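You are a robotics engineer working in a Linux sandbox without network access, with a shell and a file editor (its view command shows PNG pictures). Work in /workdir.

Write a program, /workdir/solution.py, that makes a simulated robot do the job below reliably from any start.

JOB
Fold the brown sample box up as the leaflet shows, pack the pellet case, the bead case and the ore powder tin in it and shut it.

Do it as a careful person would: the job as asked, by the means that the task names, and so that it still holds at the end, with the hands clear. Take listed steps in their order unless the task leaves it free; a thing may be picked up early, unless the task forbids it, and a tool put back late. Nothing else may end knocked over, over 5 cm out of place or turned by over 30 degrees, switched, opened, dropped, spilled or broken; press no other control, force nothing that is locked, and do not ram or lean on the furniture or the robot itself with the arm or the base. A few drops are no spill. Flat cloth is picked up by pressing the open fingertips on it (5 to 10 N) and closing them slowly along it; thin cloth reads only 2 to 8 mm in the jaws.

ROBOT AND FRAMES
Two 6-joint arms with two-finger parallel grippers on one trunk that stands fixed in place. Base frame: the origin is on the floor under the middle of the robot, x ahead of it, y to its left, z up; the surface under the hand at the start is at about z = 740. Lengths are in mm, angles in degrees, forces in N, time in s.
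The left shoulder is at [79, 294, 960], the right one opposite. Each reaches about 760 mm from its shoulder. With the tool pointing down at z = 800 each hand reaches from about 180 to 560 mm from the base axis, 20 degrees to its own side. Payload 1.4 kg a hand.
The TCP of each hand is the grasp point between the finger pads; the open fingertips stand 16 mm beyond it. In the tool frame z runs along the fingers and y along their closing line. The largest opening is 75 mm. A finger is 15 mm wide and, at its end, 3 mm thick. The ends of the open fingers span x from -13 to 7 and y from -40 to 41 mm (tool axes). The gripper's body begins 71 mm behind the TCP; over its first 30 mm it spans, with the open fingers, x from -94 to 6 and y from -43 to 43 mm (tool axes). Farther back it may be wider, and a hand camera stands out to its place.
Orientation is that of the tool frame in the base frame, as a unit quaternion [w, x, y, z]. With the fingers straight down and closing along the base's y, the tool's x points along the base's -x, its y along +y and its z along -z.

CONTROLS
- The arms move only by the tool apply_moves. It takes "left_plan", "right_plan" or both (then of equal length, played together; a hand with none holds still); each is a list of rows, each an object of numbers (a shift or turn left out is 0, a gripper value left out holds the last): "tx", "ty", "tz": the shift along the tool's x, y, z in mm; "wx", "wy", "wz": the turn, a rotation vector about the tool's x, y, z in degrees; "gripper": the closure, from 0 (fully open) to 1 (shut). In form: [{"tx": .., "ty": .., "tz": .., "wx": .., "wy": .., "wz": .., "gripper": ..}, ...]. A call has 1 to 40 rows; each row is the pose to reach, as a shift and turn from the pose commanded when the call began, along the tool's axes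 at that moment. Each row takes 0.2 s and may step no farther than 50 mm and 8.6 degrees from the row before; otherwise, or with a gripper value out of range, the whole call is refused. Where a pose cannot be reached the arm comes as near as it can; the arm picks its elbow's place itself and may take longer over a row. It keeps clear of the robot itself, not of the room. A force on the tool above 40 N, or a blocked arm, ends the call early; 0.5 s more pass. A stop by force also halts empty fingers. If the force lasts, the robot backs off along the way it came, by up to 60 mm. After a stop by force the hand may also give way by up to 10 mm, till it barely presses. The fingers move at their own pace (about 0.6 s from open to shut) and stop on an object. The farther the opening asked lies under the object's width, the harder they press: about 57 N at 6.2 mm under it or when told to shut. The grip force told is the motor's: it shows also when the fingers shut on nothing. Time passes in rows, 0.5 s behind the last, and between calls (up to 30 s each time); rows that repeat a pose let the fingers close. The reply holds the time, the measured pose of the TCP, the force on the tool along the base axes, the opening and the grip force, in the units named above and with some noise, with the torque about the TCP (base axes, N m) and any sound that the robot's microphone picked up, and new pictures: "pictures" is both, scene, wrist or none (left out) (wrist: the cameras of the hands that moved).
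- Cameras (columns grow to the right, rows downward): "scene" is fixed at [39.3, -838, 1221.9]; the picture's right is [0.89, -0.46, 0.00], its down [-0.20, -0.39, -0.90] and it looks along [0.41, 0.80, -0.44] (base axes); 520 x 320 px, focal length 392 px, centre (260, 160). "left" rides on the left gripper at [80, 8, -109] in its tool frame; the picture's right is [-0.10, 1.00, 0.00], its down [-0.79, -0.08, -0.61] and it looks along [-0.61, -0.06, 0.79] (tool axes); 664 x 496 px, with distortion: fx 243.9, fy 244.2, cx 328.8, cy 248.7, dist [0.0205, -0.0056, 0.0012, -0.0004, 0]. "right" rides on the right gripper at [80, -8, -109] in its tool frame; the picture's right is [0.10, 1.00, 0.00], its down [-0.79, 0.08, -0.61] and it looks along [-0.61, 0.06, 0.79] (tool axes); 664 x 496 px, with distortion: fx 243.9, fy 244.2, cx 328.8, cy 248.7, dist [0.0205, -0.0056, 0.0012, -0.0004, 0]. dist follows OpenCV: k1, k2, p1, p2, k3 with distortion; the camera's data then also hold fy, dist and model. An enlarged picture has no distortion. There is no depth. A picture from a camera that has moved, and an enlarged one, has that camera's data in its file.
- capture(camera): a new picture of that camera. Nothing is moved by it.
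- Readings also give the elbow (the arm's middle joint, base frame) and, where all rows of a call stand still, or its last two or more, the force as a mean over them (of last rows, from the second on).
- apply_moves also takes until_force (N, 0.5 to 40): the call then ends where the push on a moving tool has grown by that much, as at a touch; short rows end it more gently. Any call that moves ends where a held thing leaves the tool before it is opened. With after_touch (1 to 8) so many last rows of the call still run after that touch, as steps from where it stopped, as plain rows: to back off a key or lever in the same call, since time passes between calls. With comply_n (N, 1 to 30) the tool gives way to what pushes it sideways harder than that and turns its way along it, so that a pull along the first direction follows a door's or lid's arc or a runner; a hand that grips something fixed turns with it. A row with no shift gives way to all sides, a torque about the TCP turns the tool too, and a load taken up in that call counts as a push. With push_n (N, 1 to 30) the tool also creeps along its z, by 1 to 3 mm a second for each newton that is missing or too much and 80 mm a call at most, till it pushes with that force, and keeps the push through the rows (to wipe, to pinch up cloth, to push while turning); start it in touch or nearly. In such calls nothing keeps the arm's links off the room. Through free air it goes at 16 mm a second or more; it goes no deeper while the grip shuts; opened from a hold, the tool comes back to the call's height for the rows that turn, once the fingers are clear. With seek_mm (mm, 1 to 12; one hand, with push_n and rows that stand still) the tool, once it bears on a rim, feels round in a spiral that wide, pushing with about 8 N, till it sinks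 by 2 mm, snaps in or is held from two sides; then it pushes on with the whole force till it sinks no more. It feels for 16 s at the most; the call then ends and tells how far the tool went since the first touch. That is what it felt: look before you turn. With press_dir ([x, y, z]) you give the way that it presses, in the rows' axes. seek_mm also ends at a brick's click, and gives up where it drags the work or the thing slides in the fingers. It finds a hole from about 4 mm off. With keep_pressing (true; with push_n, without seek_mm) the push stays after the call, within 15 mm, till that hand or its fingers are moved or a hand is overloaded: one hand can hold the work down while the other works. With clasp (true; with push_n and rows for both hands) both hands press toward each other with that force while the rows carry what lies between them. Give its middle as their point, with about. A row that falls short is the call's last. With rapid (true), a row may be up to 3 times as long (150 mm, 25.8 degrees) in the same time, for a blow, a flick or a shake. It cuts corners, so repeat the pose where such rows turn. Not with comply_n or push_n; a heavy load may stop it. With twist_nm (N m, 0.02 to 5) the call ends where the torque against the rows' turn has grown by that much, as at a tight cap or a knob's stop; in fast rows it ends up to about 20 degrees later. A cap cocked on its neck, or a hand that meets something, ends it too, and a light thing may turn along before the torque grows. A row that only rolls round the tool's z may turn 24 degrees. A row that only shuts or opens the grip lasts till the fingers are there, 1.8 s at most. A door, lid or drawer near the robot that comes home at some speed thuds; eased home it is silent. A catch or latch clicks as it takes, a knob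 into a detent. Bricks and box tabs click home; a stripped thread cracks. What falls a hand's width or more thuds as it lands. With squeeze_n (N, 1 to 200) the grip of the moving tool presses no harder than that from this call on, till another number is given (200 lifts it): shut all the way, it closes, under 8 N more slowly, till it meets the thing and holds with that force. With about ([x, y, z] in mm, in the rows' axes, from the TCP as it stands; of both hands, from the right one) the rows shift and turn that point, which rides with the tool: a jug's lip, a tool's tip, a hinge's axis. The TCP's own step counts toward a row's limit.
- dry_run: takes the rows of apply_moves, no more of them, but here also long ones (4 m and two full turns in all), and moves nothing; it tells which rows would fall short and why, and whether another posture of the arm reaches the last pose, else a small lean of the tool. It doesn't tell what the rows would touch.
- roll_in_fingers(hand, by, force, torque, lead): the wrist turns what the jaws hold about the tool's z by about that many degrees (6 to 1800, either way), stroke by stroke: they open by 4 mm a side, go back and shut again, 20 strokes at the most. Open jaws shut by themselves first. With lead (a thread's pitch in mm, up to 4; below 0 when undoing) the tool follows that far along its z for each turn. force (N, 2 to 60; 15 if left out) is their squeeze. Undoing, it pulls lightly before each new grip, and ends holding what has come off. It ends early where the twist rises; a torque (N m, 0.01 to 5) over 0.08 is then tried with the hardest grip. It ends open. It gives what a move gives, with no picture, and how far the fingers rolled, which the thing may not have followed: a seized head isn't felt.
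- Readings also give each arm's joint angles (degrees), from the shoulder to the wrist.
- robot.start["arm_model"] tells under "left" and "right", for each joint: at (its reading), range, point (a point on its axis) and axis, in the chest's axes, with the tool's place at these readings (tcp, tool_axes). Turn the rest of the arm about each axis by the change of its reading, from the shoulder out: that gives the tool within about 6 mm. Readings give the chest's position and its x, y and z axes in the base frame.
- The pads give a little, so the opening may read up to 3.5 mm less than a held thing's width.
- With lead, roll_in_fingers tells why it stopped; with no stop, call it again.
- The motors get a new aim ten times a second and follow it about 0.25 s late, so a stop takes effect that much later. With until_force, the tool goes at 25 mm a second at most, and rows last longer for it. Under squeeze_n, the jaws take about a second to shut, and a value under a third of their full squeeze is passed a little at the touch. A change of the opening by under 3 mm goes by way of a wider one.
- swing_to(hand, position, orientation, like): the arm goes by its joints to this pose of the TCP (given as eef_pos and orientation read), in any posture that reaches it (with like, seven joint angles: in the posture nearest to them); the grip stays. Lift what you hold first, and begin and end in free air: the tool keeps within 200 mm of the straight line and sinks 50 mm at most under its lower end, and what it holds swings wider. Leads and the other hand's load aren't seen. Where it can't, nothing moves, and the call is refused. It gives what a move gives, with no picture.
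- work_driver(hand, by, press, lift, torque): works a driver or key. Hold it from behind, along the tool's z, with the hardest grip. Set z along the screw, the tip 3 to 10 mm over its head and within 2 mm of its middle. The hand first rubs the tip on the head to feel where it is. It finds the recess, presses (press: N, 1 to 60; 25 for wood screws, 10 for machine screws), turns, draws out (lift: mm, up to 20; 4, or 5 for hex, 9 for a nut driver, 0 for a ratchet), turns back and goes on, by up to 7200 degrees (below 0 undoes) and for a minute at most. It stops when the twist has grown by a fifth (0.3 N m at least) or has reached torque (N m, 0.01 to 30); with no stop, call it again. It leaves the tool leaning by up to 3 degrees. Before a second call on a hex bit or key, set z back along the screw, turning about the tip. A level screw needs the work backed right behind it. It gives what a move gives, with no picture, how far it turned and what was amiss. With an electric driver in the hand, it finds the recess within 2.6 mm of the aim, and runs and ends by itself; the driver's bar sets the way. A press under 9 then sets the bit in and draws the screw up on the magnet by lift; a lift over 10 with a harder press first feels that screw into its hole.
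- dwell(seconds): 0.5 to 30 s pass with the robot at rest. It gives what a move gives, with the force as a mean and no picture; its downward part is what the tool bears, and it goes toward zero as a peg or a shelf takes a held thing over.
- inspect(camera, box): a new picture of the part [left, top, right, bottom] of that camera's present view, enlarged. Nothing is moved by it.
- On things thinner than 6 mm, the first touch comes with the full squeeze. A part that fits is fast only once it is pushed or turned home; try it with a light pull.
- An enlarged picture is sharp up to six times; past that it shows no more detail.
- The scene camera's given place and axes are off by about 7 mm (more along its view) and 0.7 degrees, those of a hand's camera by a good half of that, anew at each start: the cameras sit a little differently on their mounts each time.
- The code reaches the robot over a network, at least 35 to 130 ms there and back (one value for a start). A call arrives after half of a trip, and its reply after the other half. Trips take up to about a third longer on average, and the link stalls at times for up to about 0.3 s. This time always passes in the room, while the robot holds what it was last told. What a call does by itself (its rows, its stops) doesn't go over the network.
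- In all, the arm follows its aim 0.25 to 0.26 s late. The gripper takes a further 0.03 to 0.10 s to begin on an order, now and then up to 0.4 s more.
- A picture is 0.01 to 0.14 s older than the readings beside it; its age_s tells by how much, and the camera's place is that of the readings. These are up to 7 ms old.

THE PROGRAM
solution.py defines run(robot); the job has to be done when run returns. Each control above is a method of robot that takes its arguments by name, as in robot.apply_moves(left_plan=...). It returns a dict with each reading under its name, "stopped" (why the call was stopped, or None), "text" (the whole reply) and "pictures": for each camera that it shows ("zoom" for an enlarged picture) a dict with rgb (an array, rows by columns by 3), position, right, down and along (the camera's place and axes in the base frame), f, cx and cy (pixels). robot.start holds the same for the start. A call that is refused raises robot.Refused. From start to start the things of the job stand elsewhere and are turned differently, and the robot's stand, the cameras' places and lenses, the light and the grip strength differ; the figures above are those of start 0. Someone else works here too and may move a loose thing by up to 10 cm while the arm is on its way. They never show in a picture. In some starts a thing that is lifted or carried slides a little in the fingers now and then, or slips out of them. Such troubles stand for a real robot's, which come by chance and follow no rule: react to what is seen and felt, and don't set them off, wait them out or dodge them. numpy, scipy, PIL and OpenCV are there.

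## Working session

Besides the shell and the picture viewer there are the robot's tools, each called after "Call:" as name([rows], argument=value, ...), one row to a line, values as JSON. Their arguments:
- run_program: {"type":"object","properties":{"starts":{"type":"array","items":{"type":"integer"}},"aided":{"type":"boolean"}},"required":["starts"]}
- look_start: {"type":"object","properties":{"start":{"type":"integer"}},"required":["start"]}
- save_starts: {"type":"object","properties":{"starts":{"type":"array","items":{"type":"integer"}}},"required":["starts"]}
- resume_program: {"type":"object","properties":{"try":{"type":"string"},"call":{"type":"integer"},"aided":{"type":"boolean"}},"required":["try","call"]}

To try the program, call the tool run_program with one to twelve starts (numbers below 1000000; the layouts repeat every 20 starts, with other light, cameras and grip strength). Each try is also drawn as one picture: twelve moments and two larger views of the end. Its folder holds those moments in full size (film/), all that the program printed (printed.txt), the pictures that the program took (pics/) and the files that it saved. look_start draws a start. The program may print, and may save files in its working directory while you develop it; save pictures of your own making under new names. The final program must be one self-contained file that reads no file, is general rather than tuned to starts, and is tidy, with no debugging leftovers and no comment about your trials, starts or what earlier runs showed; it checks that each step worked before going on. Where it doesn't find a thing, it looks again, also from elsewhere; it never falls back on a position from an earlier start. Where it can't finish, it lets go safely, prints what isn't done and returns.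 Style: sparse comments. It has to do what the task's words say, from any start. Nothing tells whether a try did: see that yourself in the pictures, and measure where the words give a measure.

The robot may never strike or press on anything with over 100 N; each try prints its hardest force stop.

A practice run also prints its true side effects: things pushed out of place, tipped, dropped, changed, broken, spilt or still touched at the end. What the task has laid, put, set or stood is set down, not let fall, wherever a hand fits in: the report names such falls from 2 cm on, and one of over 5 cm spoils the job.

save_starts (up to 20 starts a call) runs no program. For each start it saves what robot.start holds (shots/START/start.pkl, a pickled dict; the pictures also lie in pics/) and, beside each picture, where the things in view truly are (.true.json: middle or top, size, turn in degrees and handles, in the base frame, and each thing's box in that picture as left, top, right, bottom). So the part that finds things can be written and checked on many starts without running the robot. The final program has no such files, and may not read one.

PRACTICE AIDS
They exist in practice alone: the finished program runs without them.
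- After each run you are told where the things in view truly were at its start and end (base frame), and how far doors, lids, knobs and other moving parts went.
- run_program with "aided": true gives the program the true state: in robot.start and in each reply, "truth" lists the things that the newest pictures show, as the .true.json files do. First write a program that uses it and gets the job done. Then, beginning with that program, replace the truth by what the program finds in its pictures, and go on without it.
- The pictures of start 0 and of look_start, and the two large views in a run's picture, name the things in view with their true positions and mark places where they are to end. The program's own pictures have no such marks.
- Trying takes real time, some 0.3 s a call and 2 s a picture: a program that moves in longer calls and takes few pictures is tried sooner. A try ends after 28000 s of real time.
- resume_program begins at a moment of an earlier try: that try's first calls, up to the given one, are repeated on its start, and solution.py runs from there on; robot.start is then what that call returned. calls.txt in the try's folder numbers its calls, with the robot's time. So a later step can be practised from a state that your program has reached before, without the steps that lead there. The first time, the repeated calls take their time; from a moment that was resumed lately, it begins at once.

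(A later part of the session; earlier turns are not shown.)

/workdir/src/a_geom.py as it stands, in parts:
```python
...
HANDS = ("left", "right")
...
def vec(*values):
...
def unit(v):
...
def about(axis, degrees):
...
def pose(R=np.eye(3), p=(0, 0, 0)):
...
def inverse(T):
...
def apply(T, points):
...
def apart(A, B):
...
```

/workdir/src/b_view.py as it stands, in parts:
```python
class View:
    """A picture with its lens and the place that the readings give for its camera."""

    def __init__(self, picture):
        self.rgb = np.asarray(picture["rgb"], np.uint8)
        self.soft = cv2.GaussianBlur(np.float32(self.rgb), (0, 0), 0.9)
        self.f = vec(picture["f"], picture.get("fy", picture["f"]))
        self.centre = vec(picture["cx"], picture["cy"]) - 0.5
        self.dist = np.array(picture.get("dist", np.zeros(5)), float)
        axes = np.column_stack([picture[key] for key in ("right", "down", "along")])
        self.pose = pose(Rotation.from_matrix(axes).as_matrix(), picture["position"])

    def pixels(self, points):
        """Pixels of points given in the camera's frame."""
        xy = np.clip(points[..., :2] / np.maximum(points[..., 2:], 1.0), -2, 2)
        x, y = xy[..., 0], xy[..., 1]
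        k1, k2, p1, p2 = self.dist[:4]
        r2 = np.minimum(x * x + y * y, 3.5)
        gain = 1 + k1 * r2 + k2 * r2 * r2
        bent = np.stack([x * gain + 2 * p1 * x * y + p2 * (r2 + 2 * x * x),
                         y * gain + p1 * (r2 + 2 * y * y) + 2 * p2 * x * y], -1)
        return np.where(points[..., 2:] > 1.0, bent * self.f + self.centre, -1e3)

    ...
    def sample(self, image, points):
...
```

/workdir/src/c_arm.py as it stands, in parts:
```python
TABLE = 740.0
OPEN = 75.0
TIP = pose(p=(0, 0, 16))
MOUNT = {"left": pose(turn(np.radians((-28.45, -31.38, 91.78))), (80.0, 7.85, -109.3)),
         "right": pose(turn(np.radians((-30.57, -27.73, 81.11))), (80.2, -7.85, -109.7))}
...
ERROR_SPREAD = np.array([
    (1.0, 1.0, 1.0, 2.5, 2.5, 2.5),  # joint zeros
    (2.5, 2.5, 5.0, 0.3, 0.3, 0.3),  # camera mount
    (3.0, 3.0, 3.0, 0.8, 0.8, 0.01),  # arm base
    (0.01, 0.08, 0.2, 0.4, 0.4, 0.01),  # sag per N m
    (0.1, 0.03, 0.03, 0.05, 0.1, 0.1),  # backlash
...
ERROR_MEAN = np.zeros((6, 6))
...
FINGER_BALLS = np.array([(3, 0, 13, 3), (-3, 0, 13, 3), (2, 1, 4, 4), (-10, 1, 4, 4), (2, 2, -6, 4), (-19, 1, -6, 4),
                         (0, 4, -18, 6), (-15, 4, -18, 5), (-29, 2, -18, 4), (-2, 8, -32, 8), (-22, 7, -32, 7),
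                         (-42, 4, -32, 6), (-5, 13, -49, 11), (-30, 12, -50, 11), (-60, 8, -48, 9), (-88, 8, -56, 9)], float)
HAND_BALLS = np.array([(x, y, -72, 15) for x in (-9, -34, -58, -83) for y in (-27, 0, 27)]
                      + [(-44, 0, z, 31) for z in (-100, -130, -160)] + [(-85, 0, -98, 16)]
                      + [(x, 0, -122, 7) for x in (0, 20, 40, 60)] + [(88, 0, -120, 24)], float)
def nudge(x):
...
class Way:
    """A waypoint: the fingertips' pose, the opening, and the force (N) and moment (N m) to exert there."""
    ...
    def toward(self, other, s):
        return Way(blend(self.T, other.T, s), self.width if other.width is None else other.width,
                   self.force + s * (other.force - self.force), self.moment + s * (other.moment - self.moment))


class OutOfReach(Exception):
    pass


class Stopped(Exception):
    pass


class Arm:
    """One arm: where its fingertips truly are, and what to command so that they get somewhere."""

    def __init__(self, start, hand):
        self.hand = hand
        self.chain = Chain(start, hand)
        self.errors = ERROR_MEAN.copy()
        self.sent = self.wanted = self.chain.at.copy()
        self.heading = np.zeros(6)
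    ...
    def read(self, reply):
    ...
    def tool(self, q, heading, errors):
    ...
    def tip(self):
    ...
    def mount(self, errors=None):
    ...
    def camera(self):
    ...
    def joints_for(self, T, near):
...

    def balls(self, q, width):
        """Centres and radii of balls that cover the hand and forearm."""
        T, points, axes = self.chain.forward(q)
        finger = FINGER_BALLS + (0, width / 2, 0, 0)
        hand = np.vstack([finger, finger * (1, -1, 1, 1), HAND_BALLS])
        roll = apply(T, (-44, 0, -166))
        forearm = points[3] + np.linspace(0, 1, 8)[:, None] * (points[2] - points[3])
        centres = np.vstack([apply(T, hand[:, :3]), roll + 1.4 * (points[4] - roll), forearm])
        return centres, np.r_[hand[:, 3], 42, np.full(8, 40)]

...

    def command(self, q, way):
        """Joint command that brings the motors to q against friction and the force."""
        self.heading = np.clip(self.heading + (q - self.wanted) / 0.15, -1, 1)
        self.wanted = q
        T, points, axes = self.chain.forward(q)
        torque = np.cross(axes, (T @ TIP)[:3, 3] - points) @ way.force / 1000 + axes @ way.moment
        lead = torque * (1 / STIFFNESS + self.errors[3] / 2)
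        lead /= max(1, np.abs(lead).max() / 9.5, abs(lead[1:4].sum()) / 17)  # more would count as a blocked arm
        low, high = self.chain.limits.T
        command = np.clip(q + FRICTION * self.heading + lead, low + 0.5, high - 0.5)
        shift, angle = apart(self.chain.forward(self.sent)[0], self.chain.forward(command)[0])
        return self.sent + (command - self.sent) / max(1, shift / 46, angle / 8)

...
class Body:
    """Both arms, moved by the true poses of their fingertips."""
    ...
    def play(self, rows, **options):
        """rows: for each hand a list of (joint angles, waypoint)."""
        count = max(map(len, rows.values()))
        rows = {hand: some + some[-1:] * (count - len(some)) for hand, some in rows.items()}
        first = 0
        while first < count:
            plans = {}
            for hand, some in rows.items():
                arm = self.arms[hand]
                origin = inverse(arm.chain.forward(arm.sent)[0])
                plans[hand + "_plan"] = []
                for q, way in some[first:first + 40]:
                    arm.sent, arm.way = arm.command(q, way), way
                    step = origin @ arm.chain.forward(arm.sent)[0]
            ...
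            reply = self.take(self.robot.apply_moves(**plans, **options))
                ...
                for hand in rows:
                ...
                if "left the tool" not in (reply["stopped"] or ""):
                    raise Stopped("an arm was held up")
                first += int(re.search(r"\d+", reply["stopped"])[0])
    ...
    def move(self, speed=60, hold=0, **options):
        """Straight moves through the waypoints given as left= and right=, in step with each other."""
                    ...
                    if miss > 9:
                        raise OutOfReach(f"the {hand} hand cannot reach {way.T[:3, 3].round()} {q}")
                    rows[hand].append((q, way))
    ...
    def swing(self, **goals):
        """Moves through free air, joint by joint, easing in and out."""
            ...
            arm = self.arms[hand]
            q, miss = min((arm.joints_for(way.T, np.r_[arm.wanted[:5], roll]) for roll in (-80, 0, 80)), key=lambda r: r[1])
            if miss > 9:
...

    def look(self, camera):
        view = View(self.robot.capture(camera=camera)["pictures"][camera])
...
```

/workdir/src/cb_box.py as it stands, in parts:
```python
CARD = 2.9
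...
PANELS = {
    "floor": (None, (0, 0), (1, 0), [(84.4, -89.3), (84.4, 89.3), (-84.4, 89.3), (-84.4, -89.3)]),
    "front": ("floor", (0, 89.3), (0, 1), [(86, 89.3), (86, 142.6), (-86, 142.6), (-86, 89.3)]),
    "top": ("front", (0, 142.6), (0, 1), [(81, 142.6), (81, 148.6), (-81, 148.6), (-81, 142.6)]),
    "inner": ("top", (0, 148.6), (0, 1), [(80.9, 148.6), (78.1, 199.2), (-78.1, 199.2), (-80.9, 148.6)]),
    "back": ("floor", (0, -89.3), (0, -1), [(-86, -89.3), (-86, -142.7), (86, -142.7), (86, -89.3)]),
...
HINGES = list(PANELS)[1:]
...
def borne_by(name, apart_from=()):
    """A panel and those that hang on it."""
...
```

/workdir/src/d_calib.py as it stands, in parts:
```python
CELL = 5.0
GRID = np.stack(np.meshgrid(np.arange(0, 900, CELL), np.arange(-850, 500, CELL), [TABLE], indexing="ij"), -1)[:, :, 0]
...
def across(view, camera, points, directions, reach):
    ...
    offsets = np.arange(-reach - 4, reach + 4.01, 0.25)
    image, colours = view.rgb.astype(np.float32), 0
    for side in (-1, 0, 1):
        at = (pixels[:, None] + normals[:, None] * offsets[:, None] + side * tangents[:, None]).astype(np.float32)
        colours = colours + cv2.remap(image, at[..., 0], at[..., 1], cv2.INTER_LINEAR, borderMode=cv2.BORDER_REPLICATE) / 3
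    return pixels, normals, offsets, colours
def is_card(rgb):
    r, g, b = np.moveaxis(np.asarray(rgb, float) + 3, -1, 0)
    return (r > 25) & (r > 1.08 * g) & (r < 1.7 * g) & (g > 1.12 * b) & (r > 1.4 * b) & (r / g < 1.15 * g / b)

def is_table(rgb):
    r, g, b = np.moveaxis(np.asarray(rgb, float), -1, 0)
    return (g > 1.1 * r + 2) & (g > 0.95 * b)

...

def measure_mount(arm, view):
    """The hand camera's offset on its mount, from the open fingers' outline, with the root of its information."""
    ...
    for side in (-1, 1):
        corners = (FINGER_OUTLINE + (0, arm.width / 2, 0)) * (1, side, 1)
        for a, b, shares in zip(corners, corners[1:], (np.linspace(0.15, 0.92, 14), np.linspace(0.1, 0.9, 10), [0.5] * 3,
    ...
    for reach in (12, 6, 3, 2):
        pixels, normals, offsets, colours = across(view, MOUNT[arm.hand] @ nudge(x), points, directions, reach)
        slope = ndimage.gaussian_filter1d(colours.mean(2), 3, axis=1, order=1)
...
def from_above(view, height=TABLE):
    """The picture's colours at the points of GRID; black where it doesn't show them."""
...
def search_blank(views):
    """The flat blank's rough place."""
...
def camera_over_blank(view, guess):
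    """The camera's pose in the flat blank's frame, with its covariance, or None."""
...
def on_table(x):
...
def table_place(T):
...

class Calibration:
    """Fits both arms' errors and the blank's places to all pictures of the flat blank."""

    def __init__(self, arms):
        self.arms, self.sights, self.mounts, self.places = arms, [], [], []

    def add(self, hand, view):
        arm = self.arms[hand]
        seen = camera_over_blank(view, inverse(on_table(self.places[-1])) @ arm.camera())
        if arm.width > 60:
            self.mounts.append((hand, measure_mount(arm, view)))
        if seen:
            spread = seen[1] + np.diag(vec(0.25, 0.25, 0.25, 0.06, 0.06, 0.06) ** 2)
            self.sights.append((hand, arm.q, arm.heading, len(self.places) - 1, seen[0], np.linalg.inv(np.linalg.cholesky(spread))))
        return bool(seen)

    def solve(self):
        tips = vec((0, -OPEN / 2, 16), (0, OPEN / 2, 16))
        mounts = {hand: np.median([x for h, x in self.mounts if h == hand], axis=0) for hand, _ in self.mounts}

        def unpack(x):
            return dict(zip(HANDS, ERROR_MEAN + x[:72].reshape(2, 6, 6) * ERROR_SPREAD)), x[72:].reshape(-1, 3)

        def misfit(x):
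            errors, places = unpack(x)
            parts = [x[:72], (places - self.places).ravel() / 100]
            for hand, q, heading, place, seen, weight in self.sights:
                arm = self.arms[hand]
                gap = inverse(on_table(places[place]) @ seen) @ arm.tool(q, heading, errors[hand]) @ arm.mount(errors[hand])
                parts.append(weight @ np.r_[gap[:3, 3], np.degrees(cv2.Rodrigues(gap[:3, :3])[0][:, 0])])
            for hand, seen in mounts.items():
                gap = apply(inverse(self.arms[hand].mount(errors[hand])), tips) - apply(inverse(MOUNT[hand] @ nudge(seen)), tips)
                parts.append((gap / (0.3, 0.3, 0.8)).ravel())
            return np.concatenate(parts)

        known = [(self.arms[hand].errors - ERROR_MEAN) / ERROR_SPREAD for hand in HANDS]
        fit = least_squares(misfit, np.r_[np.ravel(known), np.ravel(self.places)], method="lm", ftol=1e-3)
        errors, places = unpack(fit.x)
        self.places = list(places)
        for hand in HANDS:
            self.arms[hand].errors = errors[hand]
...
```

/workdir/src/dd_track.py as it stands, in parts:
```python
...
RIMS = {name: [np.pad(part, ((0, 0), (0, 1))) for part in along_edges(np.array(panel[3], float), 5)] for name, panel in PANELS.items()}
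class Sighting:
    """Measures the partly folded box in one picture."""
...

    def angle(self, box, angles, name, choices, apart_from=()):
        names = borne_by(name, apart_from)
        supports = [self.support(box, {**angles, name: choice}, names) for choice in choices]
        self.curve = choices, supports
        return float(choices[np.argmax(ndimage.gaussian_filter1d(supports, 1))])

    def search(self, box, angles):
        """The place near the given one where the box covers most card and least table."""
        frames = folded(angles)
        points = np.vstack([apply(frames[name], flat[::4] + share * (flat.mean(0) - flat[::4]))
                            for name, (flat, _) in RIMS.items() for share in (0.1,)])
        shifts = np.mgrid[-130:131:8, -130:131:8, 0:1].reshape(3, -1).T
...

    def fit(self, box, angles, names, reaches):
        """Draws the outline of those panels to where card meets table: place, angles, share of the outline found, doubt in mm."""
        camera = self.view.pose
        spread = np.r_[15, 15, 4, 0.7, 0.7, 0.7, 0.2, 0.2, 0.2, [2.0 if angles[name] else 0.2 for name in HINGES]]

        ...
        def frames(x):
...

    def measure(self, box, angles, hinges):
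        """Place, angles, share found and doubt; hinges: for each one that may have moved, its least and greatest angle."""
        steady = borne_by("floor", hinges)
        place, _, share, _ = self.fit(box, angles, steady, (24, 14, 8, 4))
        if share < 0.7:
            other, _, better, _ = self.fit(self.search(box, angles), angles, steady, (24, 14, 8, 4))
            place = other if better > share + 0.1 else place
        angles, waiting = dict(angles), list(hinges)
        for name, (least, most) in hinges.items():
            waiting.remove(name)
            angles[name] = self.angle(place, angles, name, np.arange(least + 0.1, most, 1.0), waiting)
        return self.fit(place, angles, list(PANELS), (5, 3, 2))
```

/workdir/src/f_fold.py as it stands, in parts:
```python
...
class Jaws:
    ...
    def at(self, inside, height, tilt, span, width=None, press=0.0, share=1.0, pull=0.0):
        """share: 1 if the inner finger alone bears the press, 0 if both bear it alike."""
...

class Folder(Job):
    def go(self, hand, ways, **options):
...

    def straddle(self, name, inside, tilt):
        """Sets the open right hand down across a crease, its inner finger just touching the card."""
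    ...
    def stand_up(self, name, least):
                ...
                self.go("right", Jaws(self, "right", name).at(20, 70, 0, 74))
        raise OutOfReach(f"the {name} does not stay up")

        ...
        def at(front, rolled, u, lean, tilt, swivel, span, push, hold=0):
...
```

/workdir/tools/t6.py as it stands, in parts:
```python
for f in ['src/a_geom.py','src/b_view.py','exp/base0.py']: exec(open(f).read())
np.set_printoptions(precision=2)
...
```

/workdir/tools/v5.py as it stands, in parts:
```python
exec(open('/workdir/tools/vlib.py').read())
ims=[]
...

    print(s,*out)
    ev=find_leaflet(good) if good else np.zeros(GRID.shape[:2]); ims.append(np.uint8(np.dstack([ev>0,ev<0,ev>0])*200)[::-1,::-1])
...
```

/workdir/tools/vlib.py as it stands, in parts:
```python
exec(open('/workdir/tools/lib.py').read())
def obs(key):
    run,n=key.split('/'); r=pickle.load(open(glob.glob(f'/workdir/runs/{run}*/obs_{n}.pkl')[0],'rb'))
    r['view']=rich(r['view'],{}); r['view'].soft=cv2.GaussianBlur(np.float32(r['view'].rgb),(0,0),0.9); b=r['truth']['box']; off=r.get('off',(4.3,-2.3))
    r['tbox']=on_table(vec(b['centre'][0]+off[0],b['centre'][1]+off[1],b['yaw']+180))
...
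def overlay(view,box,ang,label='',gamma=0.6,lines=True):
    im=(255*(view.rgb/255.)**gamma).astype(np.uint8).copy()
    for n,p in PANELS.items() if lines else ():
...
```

```bash
cd /workdir && python3 - <<'E'
s=open('src/b_view.py').read()
s=s.replace('''        self.rgb = np.asarray(picture["rgb"], np.uint8)
        self.soft = cv2.GaussianBlur(np.float32(self.rgb), (0, 0), 0.9)
''','''        self.rgb = np.array(picture["rgb"], np.float32)
        grey = self.rgb[-96:-6, 260:400].mean((0, 1)) + 1  # the gripper's body gives the white balance
        self.rgb *= grey[1] / grey
        self.soft = cv2.GaussianBlur(self.rgb, (0, 0), 0.9)
''').replace("A picture with its lens and the place that the readings give for its camera.","A hand camera's picture, with its lens and its place.")
open('src/b_view.py','w').write(s)
s=open('src/d_calib.py').read()
s=s.replace("image, colours = view.rgb.astype(np.float32), 0","colours = 0").replace("cv2.remap(image, at[","cv2.remap(view.rgb, at[")
s=s.replace("(r > 25) & (r > 1.08 * g) & (r < 1.7 * g) & (g > 1.12 * b) & (r > 1.4 * b) & (r / g < 1.15 * g / b)","(r > 18) & (r > 1.08 * g) & (r < 1.7 * g) & (g > 1.12 * b) & (r > 1.35 * b) & (r / g < 1.12 * g / b)")
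s=s.replace("(g > 1.1 * r + 2) & (g > 0.95 * b)","(g > 1.1 * r + 1.5) & (g > b)")
open('src/d_calib.py','w').write(s)
E
cat > src/de_table.py <<'E'


CASE_HEIGHT = 18.0
LEAFLET_WIDTH = 420.0
LEAFLET_LEAN = 25.0


def is_red(rgb):
    return rgb[..., 0] > 1.9 * rgb[..., 1:].max(-1) + 3


def is_blue(rgb):
    return (rgb[..., 2] > 1.6 * rgb[..., 0] + 3) & (rgb[..., 2] > 1.2 * rgb[..., 1])


def is_pale(rgb):
    return (rgb.max(-1) < 1.25 * rgb.min(-1)) & (rgb[..., 1] > 35) & ~is_table(rgb)


# For each case: the colour of its lid, half its width, and whether it is square.
CASES = {"pellet case": (is_red, 25.5, False), "bead case": (is_blue, 24.5, True), "ore powder tin": (is_pale, 25.5, False)}


def case_rim(name, places, margin):
    """For each place (x, y, yaw), points that far outside the case and the normals there, as complex numbers."""
    _, half, square = CASES[name]
    rim = np.exp(1j * np.radians(np.arange(5, 360, 10)))
    normals = 1j ** np.round(np.angle(rim) / (np.pi / 2)) if square else rim
    rim = normals * (half + margin + 1j * half * np.angle(rim / normals))
    turns = np.exp(1j * np.radians(places[:, 2:]))
    return places[:, :1] + 1j * places[:, 1:2] + turns * rim, turns * normals


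def find_case(name, view):
    """A score up to 1, and the place (x, y, yaw) where the picture best shows the case."""
    own, ground = np.float32(CASES[name][0](view.soft)), np.float32(is_table(view.soft) | is_card(view.soft))
    other = np.float32(is_red(view.soft) | is_blue(view.soft)) * (1 - own)

    def share(image, places, margin, outline=True):
        flat, normals = case_rim(name, places, margin)
        low = outline & (((complex(*view.pose[:2, 3]) - flat) / normals).real > 0)
        return view.sample(image, np.stack([flat.real, flat.imag, TABLE + np.where(low, 2, CASE_HEIGHT)], -1)).mean(1)

    def score(places, slack):
        lid = np.minimum(1, 1.3 * share(own, places, -4, False)) - share(other, places, -4, False)
        return lid * share(ground, places, slack) - share(ground, places, -slack)
    places = GRID[ndimage.uniform_filter(view.sample(own, GRID + CASE_HEIGHT * Z), 11) > 0.12] * (1, 1, 0)
    places = places[np.linalg.norm(places[:, :2] - view.pose[:2, 3], axis=1) < 2 * (view.pose[2, 3] - TABLE)]
    if not len(places):
        return 0.0, None
    place = places[score(places, 9).argmax()]
    for step, yaws in ((2.0, np.arange(-45, 45, 6)), (0.6, np.arange(-6, 7, 1.5))):
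        shifts = step * np.arange(-5, 6)
        places = place + np.stack(np.meshgrid(shifts, shifts, yaws if CASES[name][2] else 0), -1).reshape(-1, 3)
        place = places[sum(share(ground, places, margin) - share(ground, places, -margin) for margin in (1, 2, 4)).argmax()]
    return float(score(place[None], 5)[0]), place


def bare_table(views):
    """The cells of GRID where some picture shows the work table's top."""
    labels = ndimage.label(ndimage.binary_opening(np.any([is_table(from_above(view)) for view in views], axis=0), iterations=2))[0]
    return (np.bincount(labels.ravel())[labels] > 600) & (labels > 0)


def find_leaflet(views, table):
    """The middle of the leaflet's foot, or None: the first long, pale border that the table has at the back."""
    colours = np.array([from_above(view) for view in views])
    ground, pale = table | is_card(colours).any(0), is_pale(colours).any(0) & ~table
    border = np.roll(ground, 2, axis=0) & np.roll(pale, -1, axis=0) & np.roll(pale, -4, axis=0)
    score = ndimage.uniform_filter(border - 1.0 * np.roll(table, -2, axis=0), (3, int(LEAFLET_WIDTH / CELL)))
    cell = np.unravel_index(score.argmax(), score.shape)
    return GRID[cell] - CELL / 2 * X if score[cell] > 0.4 else None
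E
sed -i 's/^    print(s,\*out)/    print(s,*out,find_leaflet(good,bare_table(good)))/; s/^    ev=find_leaflet.*$/    ims.append(np.uint8(np.dstack([bare_table(good)]*3)*200)[::-1,::-1])/' tools/v5.py; sed -i 's/(255\*(view.rgb\/255.)\*\*gamma)/(255*np.clip(view.rgb\/255.,0,1)**gamma)/' tools/vlib.py
python3 - <<'E'
s=open('/workdir/tools/vlib.py').read()
s=s.replace("r['view'].soft=cv2.GaussianBlur(np.float32(r['view'].rgb),(0,0),0.9);","wb(r['view']);")
s=s.replace("def obs(","def wb(v):\n    v.rgb=np.float32(v.rgb); g=v.rgb[-96:-6,260:400].mean((0,1))+1; v.rgb*=g[1]/g; v.soft=cv2.GaussianBlur(v.rgb,(0,0),0.9); return v\ndef obs(")
open('/workdir/tools/vlib.py','w').write(s)
E
time python3 tools/v5.py
```

```text
0 | la 6/3 p 1.00 4 b 1.00 5/1 o 0.54 3 | ra 8/1 p 0.46 6 b 0.56 1/-2 o 0.45 238 [ 692.5 -535.   740. ]
1 | la 5/2 p 0.85 5 b 1.00 2/-2 o 0.60 7 | ra 8/3 p 0.86 2 b 0.78 4/0 o 0.54 4 [ 642.5 -625.   740. ]
2 | la 9/2 p 0.73 3 b 0.09 6/-3 o 0.53 0 | ra 8/2 p 0.50 3 b 0.32 2/-3 o 0.39 195 [ 692.5 -850.   740. ]
3 | lb 26/10 p 0.48 5 b 1.00 3/0 o 0.53 4 | ra 7/1 p 0.21 5 b 0.97 1/-2 o 0.43 309 [ 787.5 -675.   740. ]
4 | la 3/3 p 0.48 7 b 0.23 5/-2 o 0.58 3 | ra 8/2 p 0.52 5 b 0.00 0/0 o 0.36 124 [ 657.5 -140.   740. ]
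5 | la 8/1 p 0.97 1 b 1.00 4/-1 o 0.55 1 | ra 17/5 p 0.34 4 b 0.00 0/0 o 0.42 217 [ 657.5 -185.   740. ]
6 | la 6/3 p 0.88 5 b 1.00 4/-1 o 1.00 3 | ra 9/2 p 0.53 3 b 0.00 0/0 o 0.55 4 [ 512.5 -140.   740. ]
7 | la 18/5 p 0.98 3 b 0.99 5/0 o 0.55 3 | ra 18/5 p 1.00 0 b 1.00 0/0 o 0.39 239 [ 697.5 -850.   740. ]
8 | la 5/3 p 0.55 6 b 0.00 357/-12 o 0.35 304 | ra 7/5 p 0.20 3 b 0.09 2/10 o 0.38 154 [ 657.5 -180.   740. ]
9 | la 9/3 p 0.65 4 b 1.00 5/0 o 0.69 3 | ra 13/6 p 0.43 4 b 1.00 4/0 o 0.44 3 [ 692.5 -735.   740. ]
10 | la 10/2 p 0.32 3 b 1.00 5/-1 o 0.22 13 | ra 10/2 p 0.46 3 b 0.90 2/-4 o 0.41 230 [ 557.5 -130.   740. ]
11 | la 10/2 p 0.47 5 b 0.99 4/-2 o 1.00 3 | ra 12/4 p 0.32 5 b 1.00 5/3 o 0.64 3 [ 787.5 -850.   740. ]
12 | la 16/3 p 1.00 0 b 1.00 3/-0 o 0.18 12 | ra 6/2 p 0.99 1 b 1.00 1/-0 o 0.39 360 [ 612.5 -260.   740. ]
13 | la 7/2 p 0.67 7 b 0.57 6/2 o 1.00 3 | ra 10/4 p 0.94 1 b 0.73 4/0 o 0.39 417 [ 647.5 -795.   740. ]
14 | la 14/1 p 0.08 272 b 0.99 3/1 o 0.52 5 | ra 11/3 p 0.01 262 b 1.00 1/1 o 0.38 2 [ 747.5 -760.   740. ]
15 | la 19/4 p 0.09 168 b 1.00 3/-2 o 0.53 2 | ra 13/6 p 0.13 8 b 1.00 1/3 o 0.44 1 [ 747.5 -820.   740. ]
16 | la 15/4 p 0.61 5 b 1.00 3/0 o 1.00 3 | ra 9/3 p 0.36 5 b 1.00 1/0 o 0.71 2 [ 642.5 -740.   740. ]
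17 l FAIL | ra 12/3 p 0.64 3 b 0.89 1/-2 o 0.41 235 [ 642.5 -650.   740. ]
18 | la 7/3 p 1.00 2 b 0.98 5/0 o 0.62 5 | ra 10/4 p 1.00 2 b 1.00 1/0 o 0.39 282 [ 687.5 -850.   740. ]
19 | la 14/5 p 0.94 2 b 0.83 3/2 o 0.46 502 | ra 17/5 p 0.62 0 b 1.00 2/0 o 0.57 3 [ 742.5 -850.   740. ]
real	0m19.782s
user	0m18.784s
sys	0m1.398s
```

```bash
cd /workdir && python3 - <<'E'
s=open('src/de_table.py').read()
s=s.replace("return lid * share(ground, places, slack) - share(ground, places, -slack)","return lid * share(ground, places, slack) - share(own, places, slack) / 2 - share(ground, places, -14, False)")
s=s.replace("sum(share(ground, places, margin) - share(ground, places, -margin) for","sum(share(own, places, -margin, False) - share(own, places, margin) for")
s=s.replace('''    colours = np.array([from_above(view) for view in views])
    ground, pale = table | is_card(colours).any(0), is_pale(colours).any(0) & ~table
    border = np.roll(ground, 2, axis=0)''','''    pale = np.any([is_pale(from_above(view)) for view in views], axis=0) & ~table
    border = np.roll(table, 2, axis=0)''').replace("int(LEAFLET_WIDTH / CELL)))","int(LEAFLET_WIDTH / CELL)), mode=\"constant\")").replace("score[cell] > 0.4","score[cell] > 0.3")
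open('src/de_table.py','w').write(s)
E
python3 tools/v5.py;  python3 tools/v2.py 031/65 031/135 046/315 053
```

```text
0 | la 6/3 p 1.00 2 b 1.00 4/-0 o 1.00 3 | ra 8/1 p 0.77 4 b 0.50 3/-2 o 0.42 146 [ 557.5 -135.   740. ]
1 | la 5/2 p 1.00 2 b 1.00 1/0 o 1.00 3 | ra 8/3 p 0.99 5 b 0.78 3/3 o 1.00 4 [647.5  90.  740. ]
2 | la 9/2 p 0.78 2 b 0.13 3/0 o 1.00 0 | ra 8/2 p 0.75 5 b 0.30 3/2 o 0.54 111 [ 562.5 -180.   740. ]
3 | lb 26/10 p 0.48 4 b 1.00 2/0 o 1.00 4 | ra 7/1 p 0.63 6 b 1.00 2/0 o 0.36 239 [792.5  90.  740. ]
4 | la 3/3 p 0.72 3 b 0.29 6/4 o 1.00 3 | ra 8/2 p 0.77 4 b 0.00 0/0 o 0.42 126 [ 657.5 -140.   740. ]
5 | la 8/1 p 0.93 2 b 0.86 3/0 o 1.00 2 | ra 17/5 p 0.78 5 b 0.00 0/0 o 0.46 136 [ 657.5 -185.   740. ]
6 | la 6/3 p 0.99 2 b 1.00 4/2 o 1.00 3 | ra 9/2 p 0.83 4 b 0.00 0/0 o 1.00 3 [ 512.5 -140.   740. ]
7 | la 18/5 p 0.99 2 b 1.00 4/2 o 1.00 2 | ra 18/5 p 1.00 3 b 1.00 2/2 o 0.49 219 [ 557.5 -280.   740. ]
8 | la 5/3 p 0.61 5 b 0.00 335/-18 o 0.27 315 | ra 7/5 p 0.38 5 b 0.12 6/-3 o 0.46 167 [ 657.5 -180.   740. ]
9 | la 9/3 p 0.98 2 b 1.00 4/0 o 1.00 3 | ra 13/6 p 0.83 4 b 1.00 3/0 o 0.90 3 [697.5 -10.  740. ]
10 | la 10/2 p 0.41 2 b 1.00 4/-1 o 0.69 3 | ra 10/2 p 0.38 4 b 0.93 4/-1 o 0.38 221 [ 557.5 -130.   740. ]
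11 | la 10/2 p 0.77 1 b 1.00 4/0 o 1.00 3 | ra 12/4 p 0.73 4 b 1.00 4/-2 o 1.00 3 [ 647.5 -315.   740. ]
12 | la 16/3 p 1.00 1 b 1.00 3/2 o 1.00 3 | ra 6/2 p 0.99 2 b 1.00 2/1 o 0.52 259 [ 612.5 -260.   740. ]
13 | la 7/2 p 0.99 4 b 0.80 4/-4 o 1.00 3 | ra 10/4 p 0.98 5 b 0.67 3/5 o 0.75 4 [ 507.5 -230.   740. ]
14 | la 14/1 p 0.00 410 b 0.97 3/1 o 1.00 5 | ra 11/3 p -0.15 255 b 1.00 2/1 o 0.85 3 None
15 | la 19/4 p 0.12 166 b 1.00 3/0 o 1.00 2 | ra 13/6 p 0.13 6 b 1.00 2/3 o 0.88 2 [ 607.5 -130.   740. ]
16 | la 15/4 p 0.61 5 b 1.00 3/2 o 1.00 2 | ra 9/3 p 0.37 5 b 1.00 2/2 o 1.00 3 [647.5 -10.  740. ]
17 l FAIL | ra 12/3 p 0.91 4 b 0.89 2/0 o 0.44 141 None
18 | la 7/3 p 1.00 2 b 1.00 4/0 o 1.00 5 | ra 10/4 p 1.00 3 b 1.00 2/-1 o 0.58 3 [ 557.5 -185.   740. ]
19 | la 14/5 p 0.88 3 b 0.91 1/2 o 0.76 1 | ra 17/5 p 0.75 6 b 1.00 1/0 o 1.00 3 [ 612.5 -280.   740. ]
031/65 r moved [-3.  0.  1.] err [-0.5  0.4 -0.4] tilt 0 sh 0.97 d 1.6 far side: 15.0 -3.2 0.3s
031/135 r moved [0. 2. 0.] err [-1.6  3.2 -0.8] tilt 0 sh 0.94 d 1.2 far back ear: 88.3 -0.2 0.3s
046/315 r moved [0. 0. 0.] err [-0.1 -0.  -0.4] tilt 0 sh 0.95 d 1.4 near wing: 85.4 -0.5 0.3s
053/400 l moved [-3.  0. -1.] err [ 1.4 -1.6 -0.3] tilt 0 sh 0.96 d 1.6 0.2s
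053/402 r moved [0. 0. 0.] err [ 2.3  0.6 -0.6] tilt 0 sh 0.92 d 1.5 0.2s
```

```bash
cd /workdir && python3 - <<'E'
s=open('src/de_table.py').read()
s=s.replace("border - 1.0 * np.roll(table, -2, axis=0),","border - 1.0 * (np.roll(table, -2, axis=0) | np.roll(pale, 2, axis=0)),\n                                  ").replace("1.3 * share","1.5 * share").replace("score[cell] > 0.3","score[cell] > 0.25").replace("the first long, pale border that the table has at the back","a pale border of its width behind bare table")
open('src/de_table.py','w').write(s)

s=open('src/d_calib.py').read()
i=s.index('class Calibration')
s=s[:i]+'''class Calibration:
    """Fits both arms' errors to pictures of the flat blank."""

    def __init__(self, arms):
        self.arms, self.sights, self.places = arms, [], []
        self.mounts = {hand: [] for hand in HANDS}

    def take(self, views):
        """Returns the blank's pose and corrects the views' places, or returns None if they don't agree."""
        blank, sights = search_blank(views), []
        for view in views:
            self.mounts[view.hand].append(measure_mount(view))
            seen = (camera_over_blank(view, inverse(blank) @ view.pose)
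                    or camera_over_blank(view, inverse(search_blank([view])) @ view.pose))
            if seen:
                spread = seen[1] + np.diag(vec(0.25, 0.25, 0.25, 0.06, 0.06, 0.06) ** 2)
                sights.append((view, len(self.places), seen[0], np.linalg.inv(np.linalg.cholesky(spread))))
        places = self.places + [table_place(blank)]
        while len(sights) > 0.7 * len(views):
            errors, places, misses = self.solve(self.sights + sights, places)
            if misses[-len(sights):].max() < 2.5:
                self.sights, self.places = self.sights + sights, list(places)
                for hand in HANDS:
                    self.arms[hand].errors = errors[hand]
                for view in views:
                    view.pose = self.camera(view, errors)
                return on_table(places[-1])
            sights.pop(misses[-len(sights):].argmax())
        return None

    def camera(self, view, errors):
        arm = self.arms[view.hand]
        return arm.tool(view.q, view.heading, errors[view.hand]) @ arm.mount(errors[view.hand])

    def solve(self, sights, guesses):
        tips = vec((0, -OPEN / 2, 16), (0, OPEN / 2, 16))
        seen_tips = {hand: apply(inverse(MOUNT[hand] @ nudge(np.median(self.mounts[hand], axis=0))), tips) for hand in HANDS}

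        def unpack(x):
            return dict(zip(HANDS, ERROR_MEAN + x[:72].reshape(2, 6, 6) * ERROR_SPREAD)), x[72:].reshape(-1, 3)

        def misfit(x):
            errors, places = unpack(x)
            parts = []
            for view, place, seen, weight in sights:
                gap = inverse(on_table(places[place]) @ seen) @ self.camera(view, errors)
                parts.append(weight @ np.r_[gap[:3, 3], np.degrees(cv2.Rodrigues(gap[:3, :3])[0][:, 0])])
            for hand, arm in self.arms.items():
                parts.append(((apply(inverse(arm.mount(errors[hand])), tips) - seen_tips[hand]) / (0.3, 0.3, 0.8)).ravel())
            return np.concatenate(parts + [x[:72], (places - guesses).ravel() / 100])
        known = [(self.arms[hand].errors - ERROR_MEAN) / ERROR_SPREAD for hand in HANDS]
        fit = least_squares(misfit, np.r_[np.ravel(known), np.ravel(guesses)], ftol=1e-3, max_nfev=12)
        return *unpack(fit.x), np.sqrt((fit.fun[:6 * len(sights)].reshape(-1, 6) ** 2).mean(1))
'''
s=s.replace("def measure_mount(arm, view)","def measure_mount(view)").replace("(0, arm.width / 2, 0)","(0, view.width / 2, 0)").replace("MOUNT[arm.hand] @ nudge(x)","MOUNT[view.hand] @ nudge(x)")
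open('src/d_calib.py','w').write(s)

s=open('src/b_view.py').read()
s=s.replace("def __init__(self, picture):\n","def __init__(self, picture, arm):\n        self.hand, self.q, self.heading, self.width, self.pose = arm.hand, arm.q, arm.heading, arm.width, arm.camera()\n")
i=s.index('        axes = np.column_stack'); j=s.index('\n    def pixels')
s=s[:i]+s[j:]
open('src/b_view.py','w').write(s)

s=open('src/c_arm.py').read()
i=s.index('    def look')
s=s[:i]+'''    def look(self, hand):
        return View(self.robot.capture(camera=hand)["pictures"][hand], self.arms[hand])
'''
i=s.index('class OutOfReach'); j=s.index('class Arm')
s=s[:i]+'''class Trouble(Exception):
    """A step has not worked."""


'''+s[j:]
s=s.replace("raise Stopped","raise Trouble").replace("raise OutOfReach","raise Trouble").replace('.round()} {q}")','.round()}")')
i=s.index('    def balls'); j=s.index('    def command')
devpart=s[i:j]
s=s[:i]+'''    def reach(self, T):
        return min((self.joints_for(T, np.r_[self.wanted[:5], roll]) for roll in (-80, 0, 80)), key=lambda result: result[1])

'''+s[j:]
s=s.replace("min((arm.joints_for(way.T, np.r_[arm.wanted[:5], roll]) for roll in (-80, 0, 80)), key=lambda r: r[1])","arm.reach(way.T)")
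s=s.replace('''                   self.force + s * (other.force - self.force), self.moment + s * (other.moment - self.moment))
''','''                   self.force + s * (other.force - self.force), self.moment + s * (other.moment - self.moment))

    def moved(self, shift=(0, 0, 0), width=None, force=(0, 0, 0)):
        return Way(pose(p=shift) @ self.T, self.width if width is None else width, force)

    def balls(self):
        """Centres and radii of balls that cover the hand."""
        finger = FINGER_BALLS + (0, self.width / 2, 0, 0)
        balls = np.vstack([finger, finger * (1, -1, 1, 1), HAND_BALLS])
        return apply(self.T @ inverse(TIP), balls[:, :3]), balls[:, 3]
''')
open('src/c_arm.py','w').write(s)
open('exp/armdev.txt','w').write(devpart)

s=open('src/dd_track.py').read()
i=s.index('    def measure')
s=s[:i]+'''    def measure(self, box, angles, hinges):
        """Place, angles, share of the outline found and doubt; the given hinges may have moved by any amount."""
        steady, reaches = borne_by("floor", hinges), (24, 14, 8, 4)
        place, _, share, doubt = self.fit(box, angles, steady, reaches)
        if doubt > 4:
            steady = list(PANELS)
            place, _, share, _ = self.fit(box, angles, steady, reaches)
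        if share < 0.75:
            other, _, better, _ = self.fit(self.search(box, angles), angles, steady, reaches)
            place = other if better > share + 0.1 else place
        angles = dict(angles)
        for k, name in enumerate(hinges):
            angles[name] = self.angle(place, angles, name, hinges[k + 1:])
        return self.fit(place, angles, list(PANELS), (6, 3, 2), hinges)
'''
s=s.replace("def fit(self, box, angles, names, reaches):","def fit(self, box, angles, names, reaches, loose=()):").replace("[2.0 if angles[name] else 0.2 for name in HINGES]","[5 if name in loose else 2 if angles[name] else 0.2 for name in HINGES]")
s=s.replace('''    def angle(self, box, angles, name, choices, apart_from=()):
        names = borne_by(name, apart_from)
''','''    def angle(self, box, angles, name, apart_from):
        names, choices = borne_by(name, apart_from), np.arange(-30.5 if name.endswith(" ear") else 0.5, 112)
''').replace("        self.curve = choices, supports\n","")
s=s.replace('''np.vstack([apply(frames[name], flat[::4] + share * (flat.mean(0) - flat[::4]))
                            for name, (flat, _) in RIMS.items() for share in (0.1,)])''','''np.vstack([apply(frames[name], 0.9 * flat[::4] + 0.1 * flat.mean(0)) for name, (flat, _) in RIMS.items()])''')
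open('src/dd_track.py','w').write(s)
E
cat > src/e_job.py <<'E'


def aim(yaw=0.0, lean=0.0, toward=None):
    """Fingers down with the hand's body toward yaw, then leaning so that they point toward that or another heading."""
    heading = about(Z, yaw if toward is None else toward) @ X
    return about(np.cross(-Z, heading), lean) @ about(Z, yaw) @ np.diag([-1.0, 1.0, -1.0])


def over_table(x, y, height, yaw=0.0, lean=0.0, width=OPEN):
    return Way(pose(aim(yaw, lean), (x, y, TABLE + height)), width)


PARKED = {"left": over_table(340, 190, 170, -30), "right": over_table(350, -420, 225)}
# Where the hands go for a first look round: x, y, height, yaw and lean, left and right.
LOOKOUTS = [((340, 70, 200, -15, 0), (330, -220, 200, 10, 0)), ((410, 90, 150, -85, 0), (380, -330, 150, 80, 0)),
            ((440, 140, 190, -20, 12), (370, -200, 130, -60, 0)), ((330, 30, 100, -45, 0), (390, -290, 180, 0, 20))]


class Bench:
    """What the robot knows of the table and the things on it."""

    def __init__(self, robot):
        self.body = Body(robot)
        self.arms = self.body.arms
        self.calibration = Calibration(self.arms)
        self.angles = dict.fromkeys(HINGES, 0.0)
        self.box = self.table = self.leaflet = None
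        self.cases = {}

    def at(self, point, R, width=None, force=(0, 0, 0)):
        """A waypoint given in the box frame."""
        return Way(self.box @ pose(R, point), width, self.box[:3, :3] @ force)

    def go(self, hand, ways, **options):
        return self.body.move(**{hand: ways}, **options)

    def rise(self, *hands, height=80):
        ways = {hand: self.arms[hand].way for hand in hands}
        paths = {hand: [way.moved(), way.moved((TABLE + height - way.T[2, 3]) * Z)]
                 for hand, way in ways.items() if way.T[2, 3] < TABLE + height - 3}
        if paths:
            self.body.move(speed=110, **paths)

    def survey(self, stations):
        """Calibrates the arms on the flat blank, and finds it."""
        views = []
        for left, right in stations:
            self.body.swing(left=left, right=right)
            views += [self.body.look(hand) for hand in HANDS]
        blank = self.calibration.take(views)
        if blank is None:
            raise Trouble("the pictures do not agree on where the blank lies")
        self.box = blank
        return views

    def look_round(self):
        views = self.survey([[over_table(*lookout) for lookout in pair] for pair in LOOKOUTS])
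        self.table = bare_table(views)
        self.leaflet = find_leaflet(views, self.table)
        if self.leaflet is None:
            raise Trouble("the leaflet was not found")
        for name in CASES:
            self.locate(name, views)

    def look_closely(self):
        at = self.at
        self.rise(*HANDS)
        self.survey([(at((-20, 130, 80), aim(-110), OPEN), at((0, -220, 90), aim(85), OPEN)),
                     (at((10, 150, 90), aim(10, 15)), at((-20, -230, 70), aim(-10))),
                     (at((0, 190, 70), aim(0, 35, -70)), at((50, -90, 80), aim(90, 15, 20))),
                     (at((-10, 160, 100), aim(-50)), at((-60, -90, 80), aim(90, 15, 160))),
                     (at((20, 60, 70), aim(-85, 35)), at((0, -130, 80), aim(80, 35)))])

    def locate(self, name, views):
        """Finds a case in these pictures, or else in new ones from other places."""
        score, place = max((find_case(name, view) for view in views), key=lambda result: result[0])
        for lookout in ((380, 120, 170, -10), (440, 170, 190, -90), (450, 190, 170, 0, 15), (330, -20, 170, -50), (400, 90, 190, 50)):
            if score > 0.62:
                break
            self.travel(over_table(*lookout, width=0))
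            score, place = find_case(name, self.body.look("left"))
        if score <= 0.62:
            raise Trouble(f"the {name} was not found")
        self.cases[name] = place

    def short_of_leaflet(self, way):
        return way.moved(min(0, self.leaflet[0] - 110 + (way.T[2, 3] - TABLE) / 3 - way.T[0, 3]) * X)

    def travel(self, way):
        """Takes the left hand to a waypoint above the things, keeping in front of the leaflet on the way."""
        self.rise("left", height=90)
        now = self.arms["left"].way
        if apart(now.T, self.short_of_leaflet(now).T)[0] > 5:
            self.go("left", self.short_of_leaflet(now), speed=120)
        self.body.swing(left=self.short_of_leaflet(way))
        if apart(way.T, self.short_of_leaflet(way).T)[0] > 5:
            self.go("left", way, speed=120)

    def vantage(self, hand, other=False):
        if hand == "left":
            return self.at((-20, 70, 170), aim(-30), 0) if other else self.at((-10, 80, 150), aim(-85, 12), 0)
        return self.at((10, -200, 200), aim(10), 0) if other else self.at((-10, -160, 180), aim(85), 0)

    def observe(self, hand, *hinges):
        """Measures the box's place and those hinges from where the hand is; if that fails, from elsewhere."""
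        for attempt in range(3):
            if attempt:
                self.rise(hand, height=110)
                self.body.swing(**{hand: self.vantage(hand, attempt > 1)})
            box, angles, share, doubt = Sighting(self.body.look(hand)).measure(self.box, self.angles, hinges)
            if share > 0.75 and doubt < 4:
                self.box, self.angles = box, angles
                return
        raise Trouble("the box does not look as it should")

    def slide(self, goal):
        """Drags the box to the goal with the fingertips of both hands pressed on it."""
        spots = {"left": ((-15, 25 if self.angles["front"] > 5 else 150, CARD), aim(-50, 20)), "right": ((0, -215, CARD), aim(10))}
        hover, paths = {}, {}
        for hand, (point, R) in spots.items():
            first, last = (pose(R, apply(T, point)) for T in (self.box, goal))
            drag = 3.4 * unit(last[:3, 3] - first[:3, 3]) - 8 * Z
            hover[hand] = Way(first).moved(85 * Z, 0)
            paths[hand] = [Way(first), Way(first, force=-8 * Z), Way(first, force=drag), Way(last, force=drag), Way(last, force=-8 * Z)]
        self.rise(*HANDS)
        self.body.swing(**hover)
        self.body.move(**paths)
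        self.rise(*HANDS)
        self.box = goal
        self.body.swing(left=PARKED["left"], right=self.vantage("right"))
        self.observe("right")

    def settle(self, nearest, farthest, y):
        """Brings the box square to the robot, with its middle at y and within that range of x."""
        nearest = min(nearest, farthest - 14)
        goal = vec((nearest + farthest) / 2, y, 0)
        for _ in range(4):
            if (np.abs(table_place(self.box) - goal) < (goal[0] - nearest, 14, 4)).all():
                return
            self.slide(on_table(goal))
        raise Trouble("the box does not slide into place")

    def let_go(self):
        """Takes the force off, opens the fingers a little and raises the hands."""
        for _ in range(3):
            try:
                self.body.move(hold=2, squeeze_n=200, **{hand: Way(arm.tip()) for hand, arm in self.arms.items()})
                self.body.move(hold=2, **{hand: Way(arm.way.T, min(OPEN, arm.width + 25)) for hand, arm in self.arms.items()})
                self.rise(*HANDS, height=130)
                return
            except Trouble:
                continue
E
python3 - <<'E'
s=open('/workdir/src/f_fold.py').read()
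i=s.index('class Folder'); j=s.index('    def straddle')
s=s[:i]+'class Folder(Bench):\n'+s[j:]
open('/workdir/src/f_fold.py','w').write(s)
E
```

```text
(no output)
```

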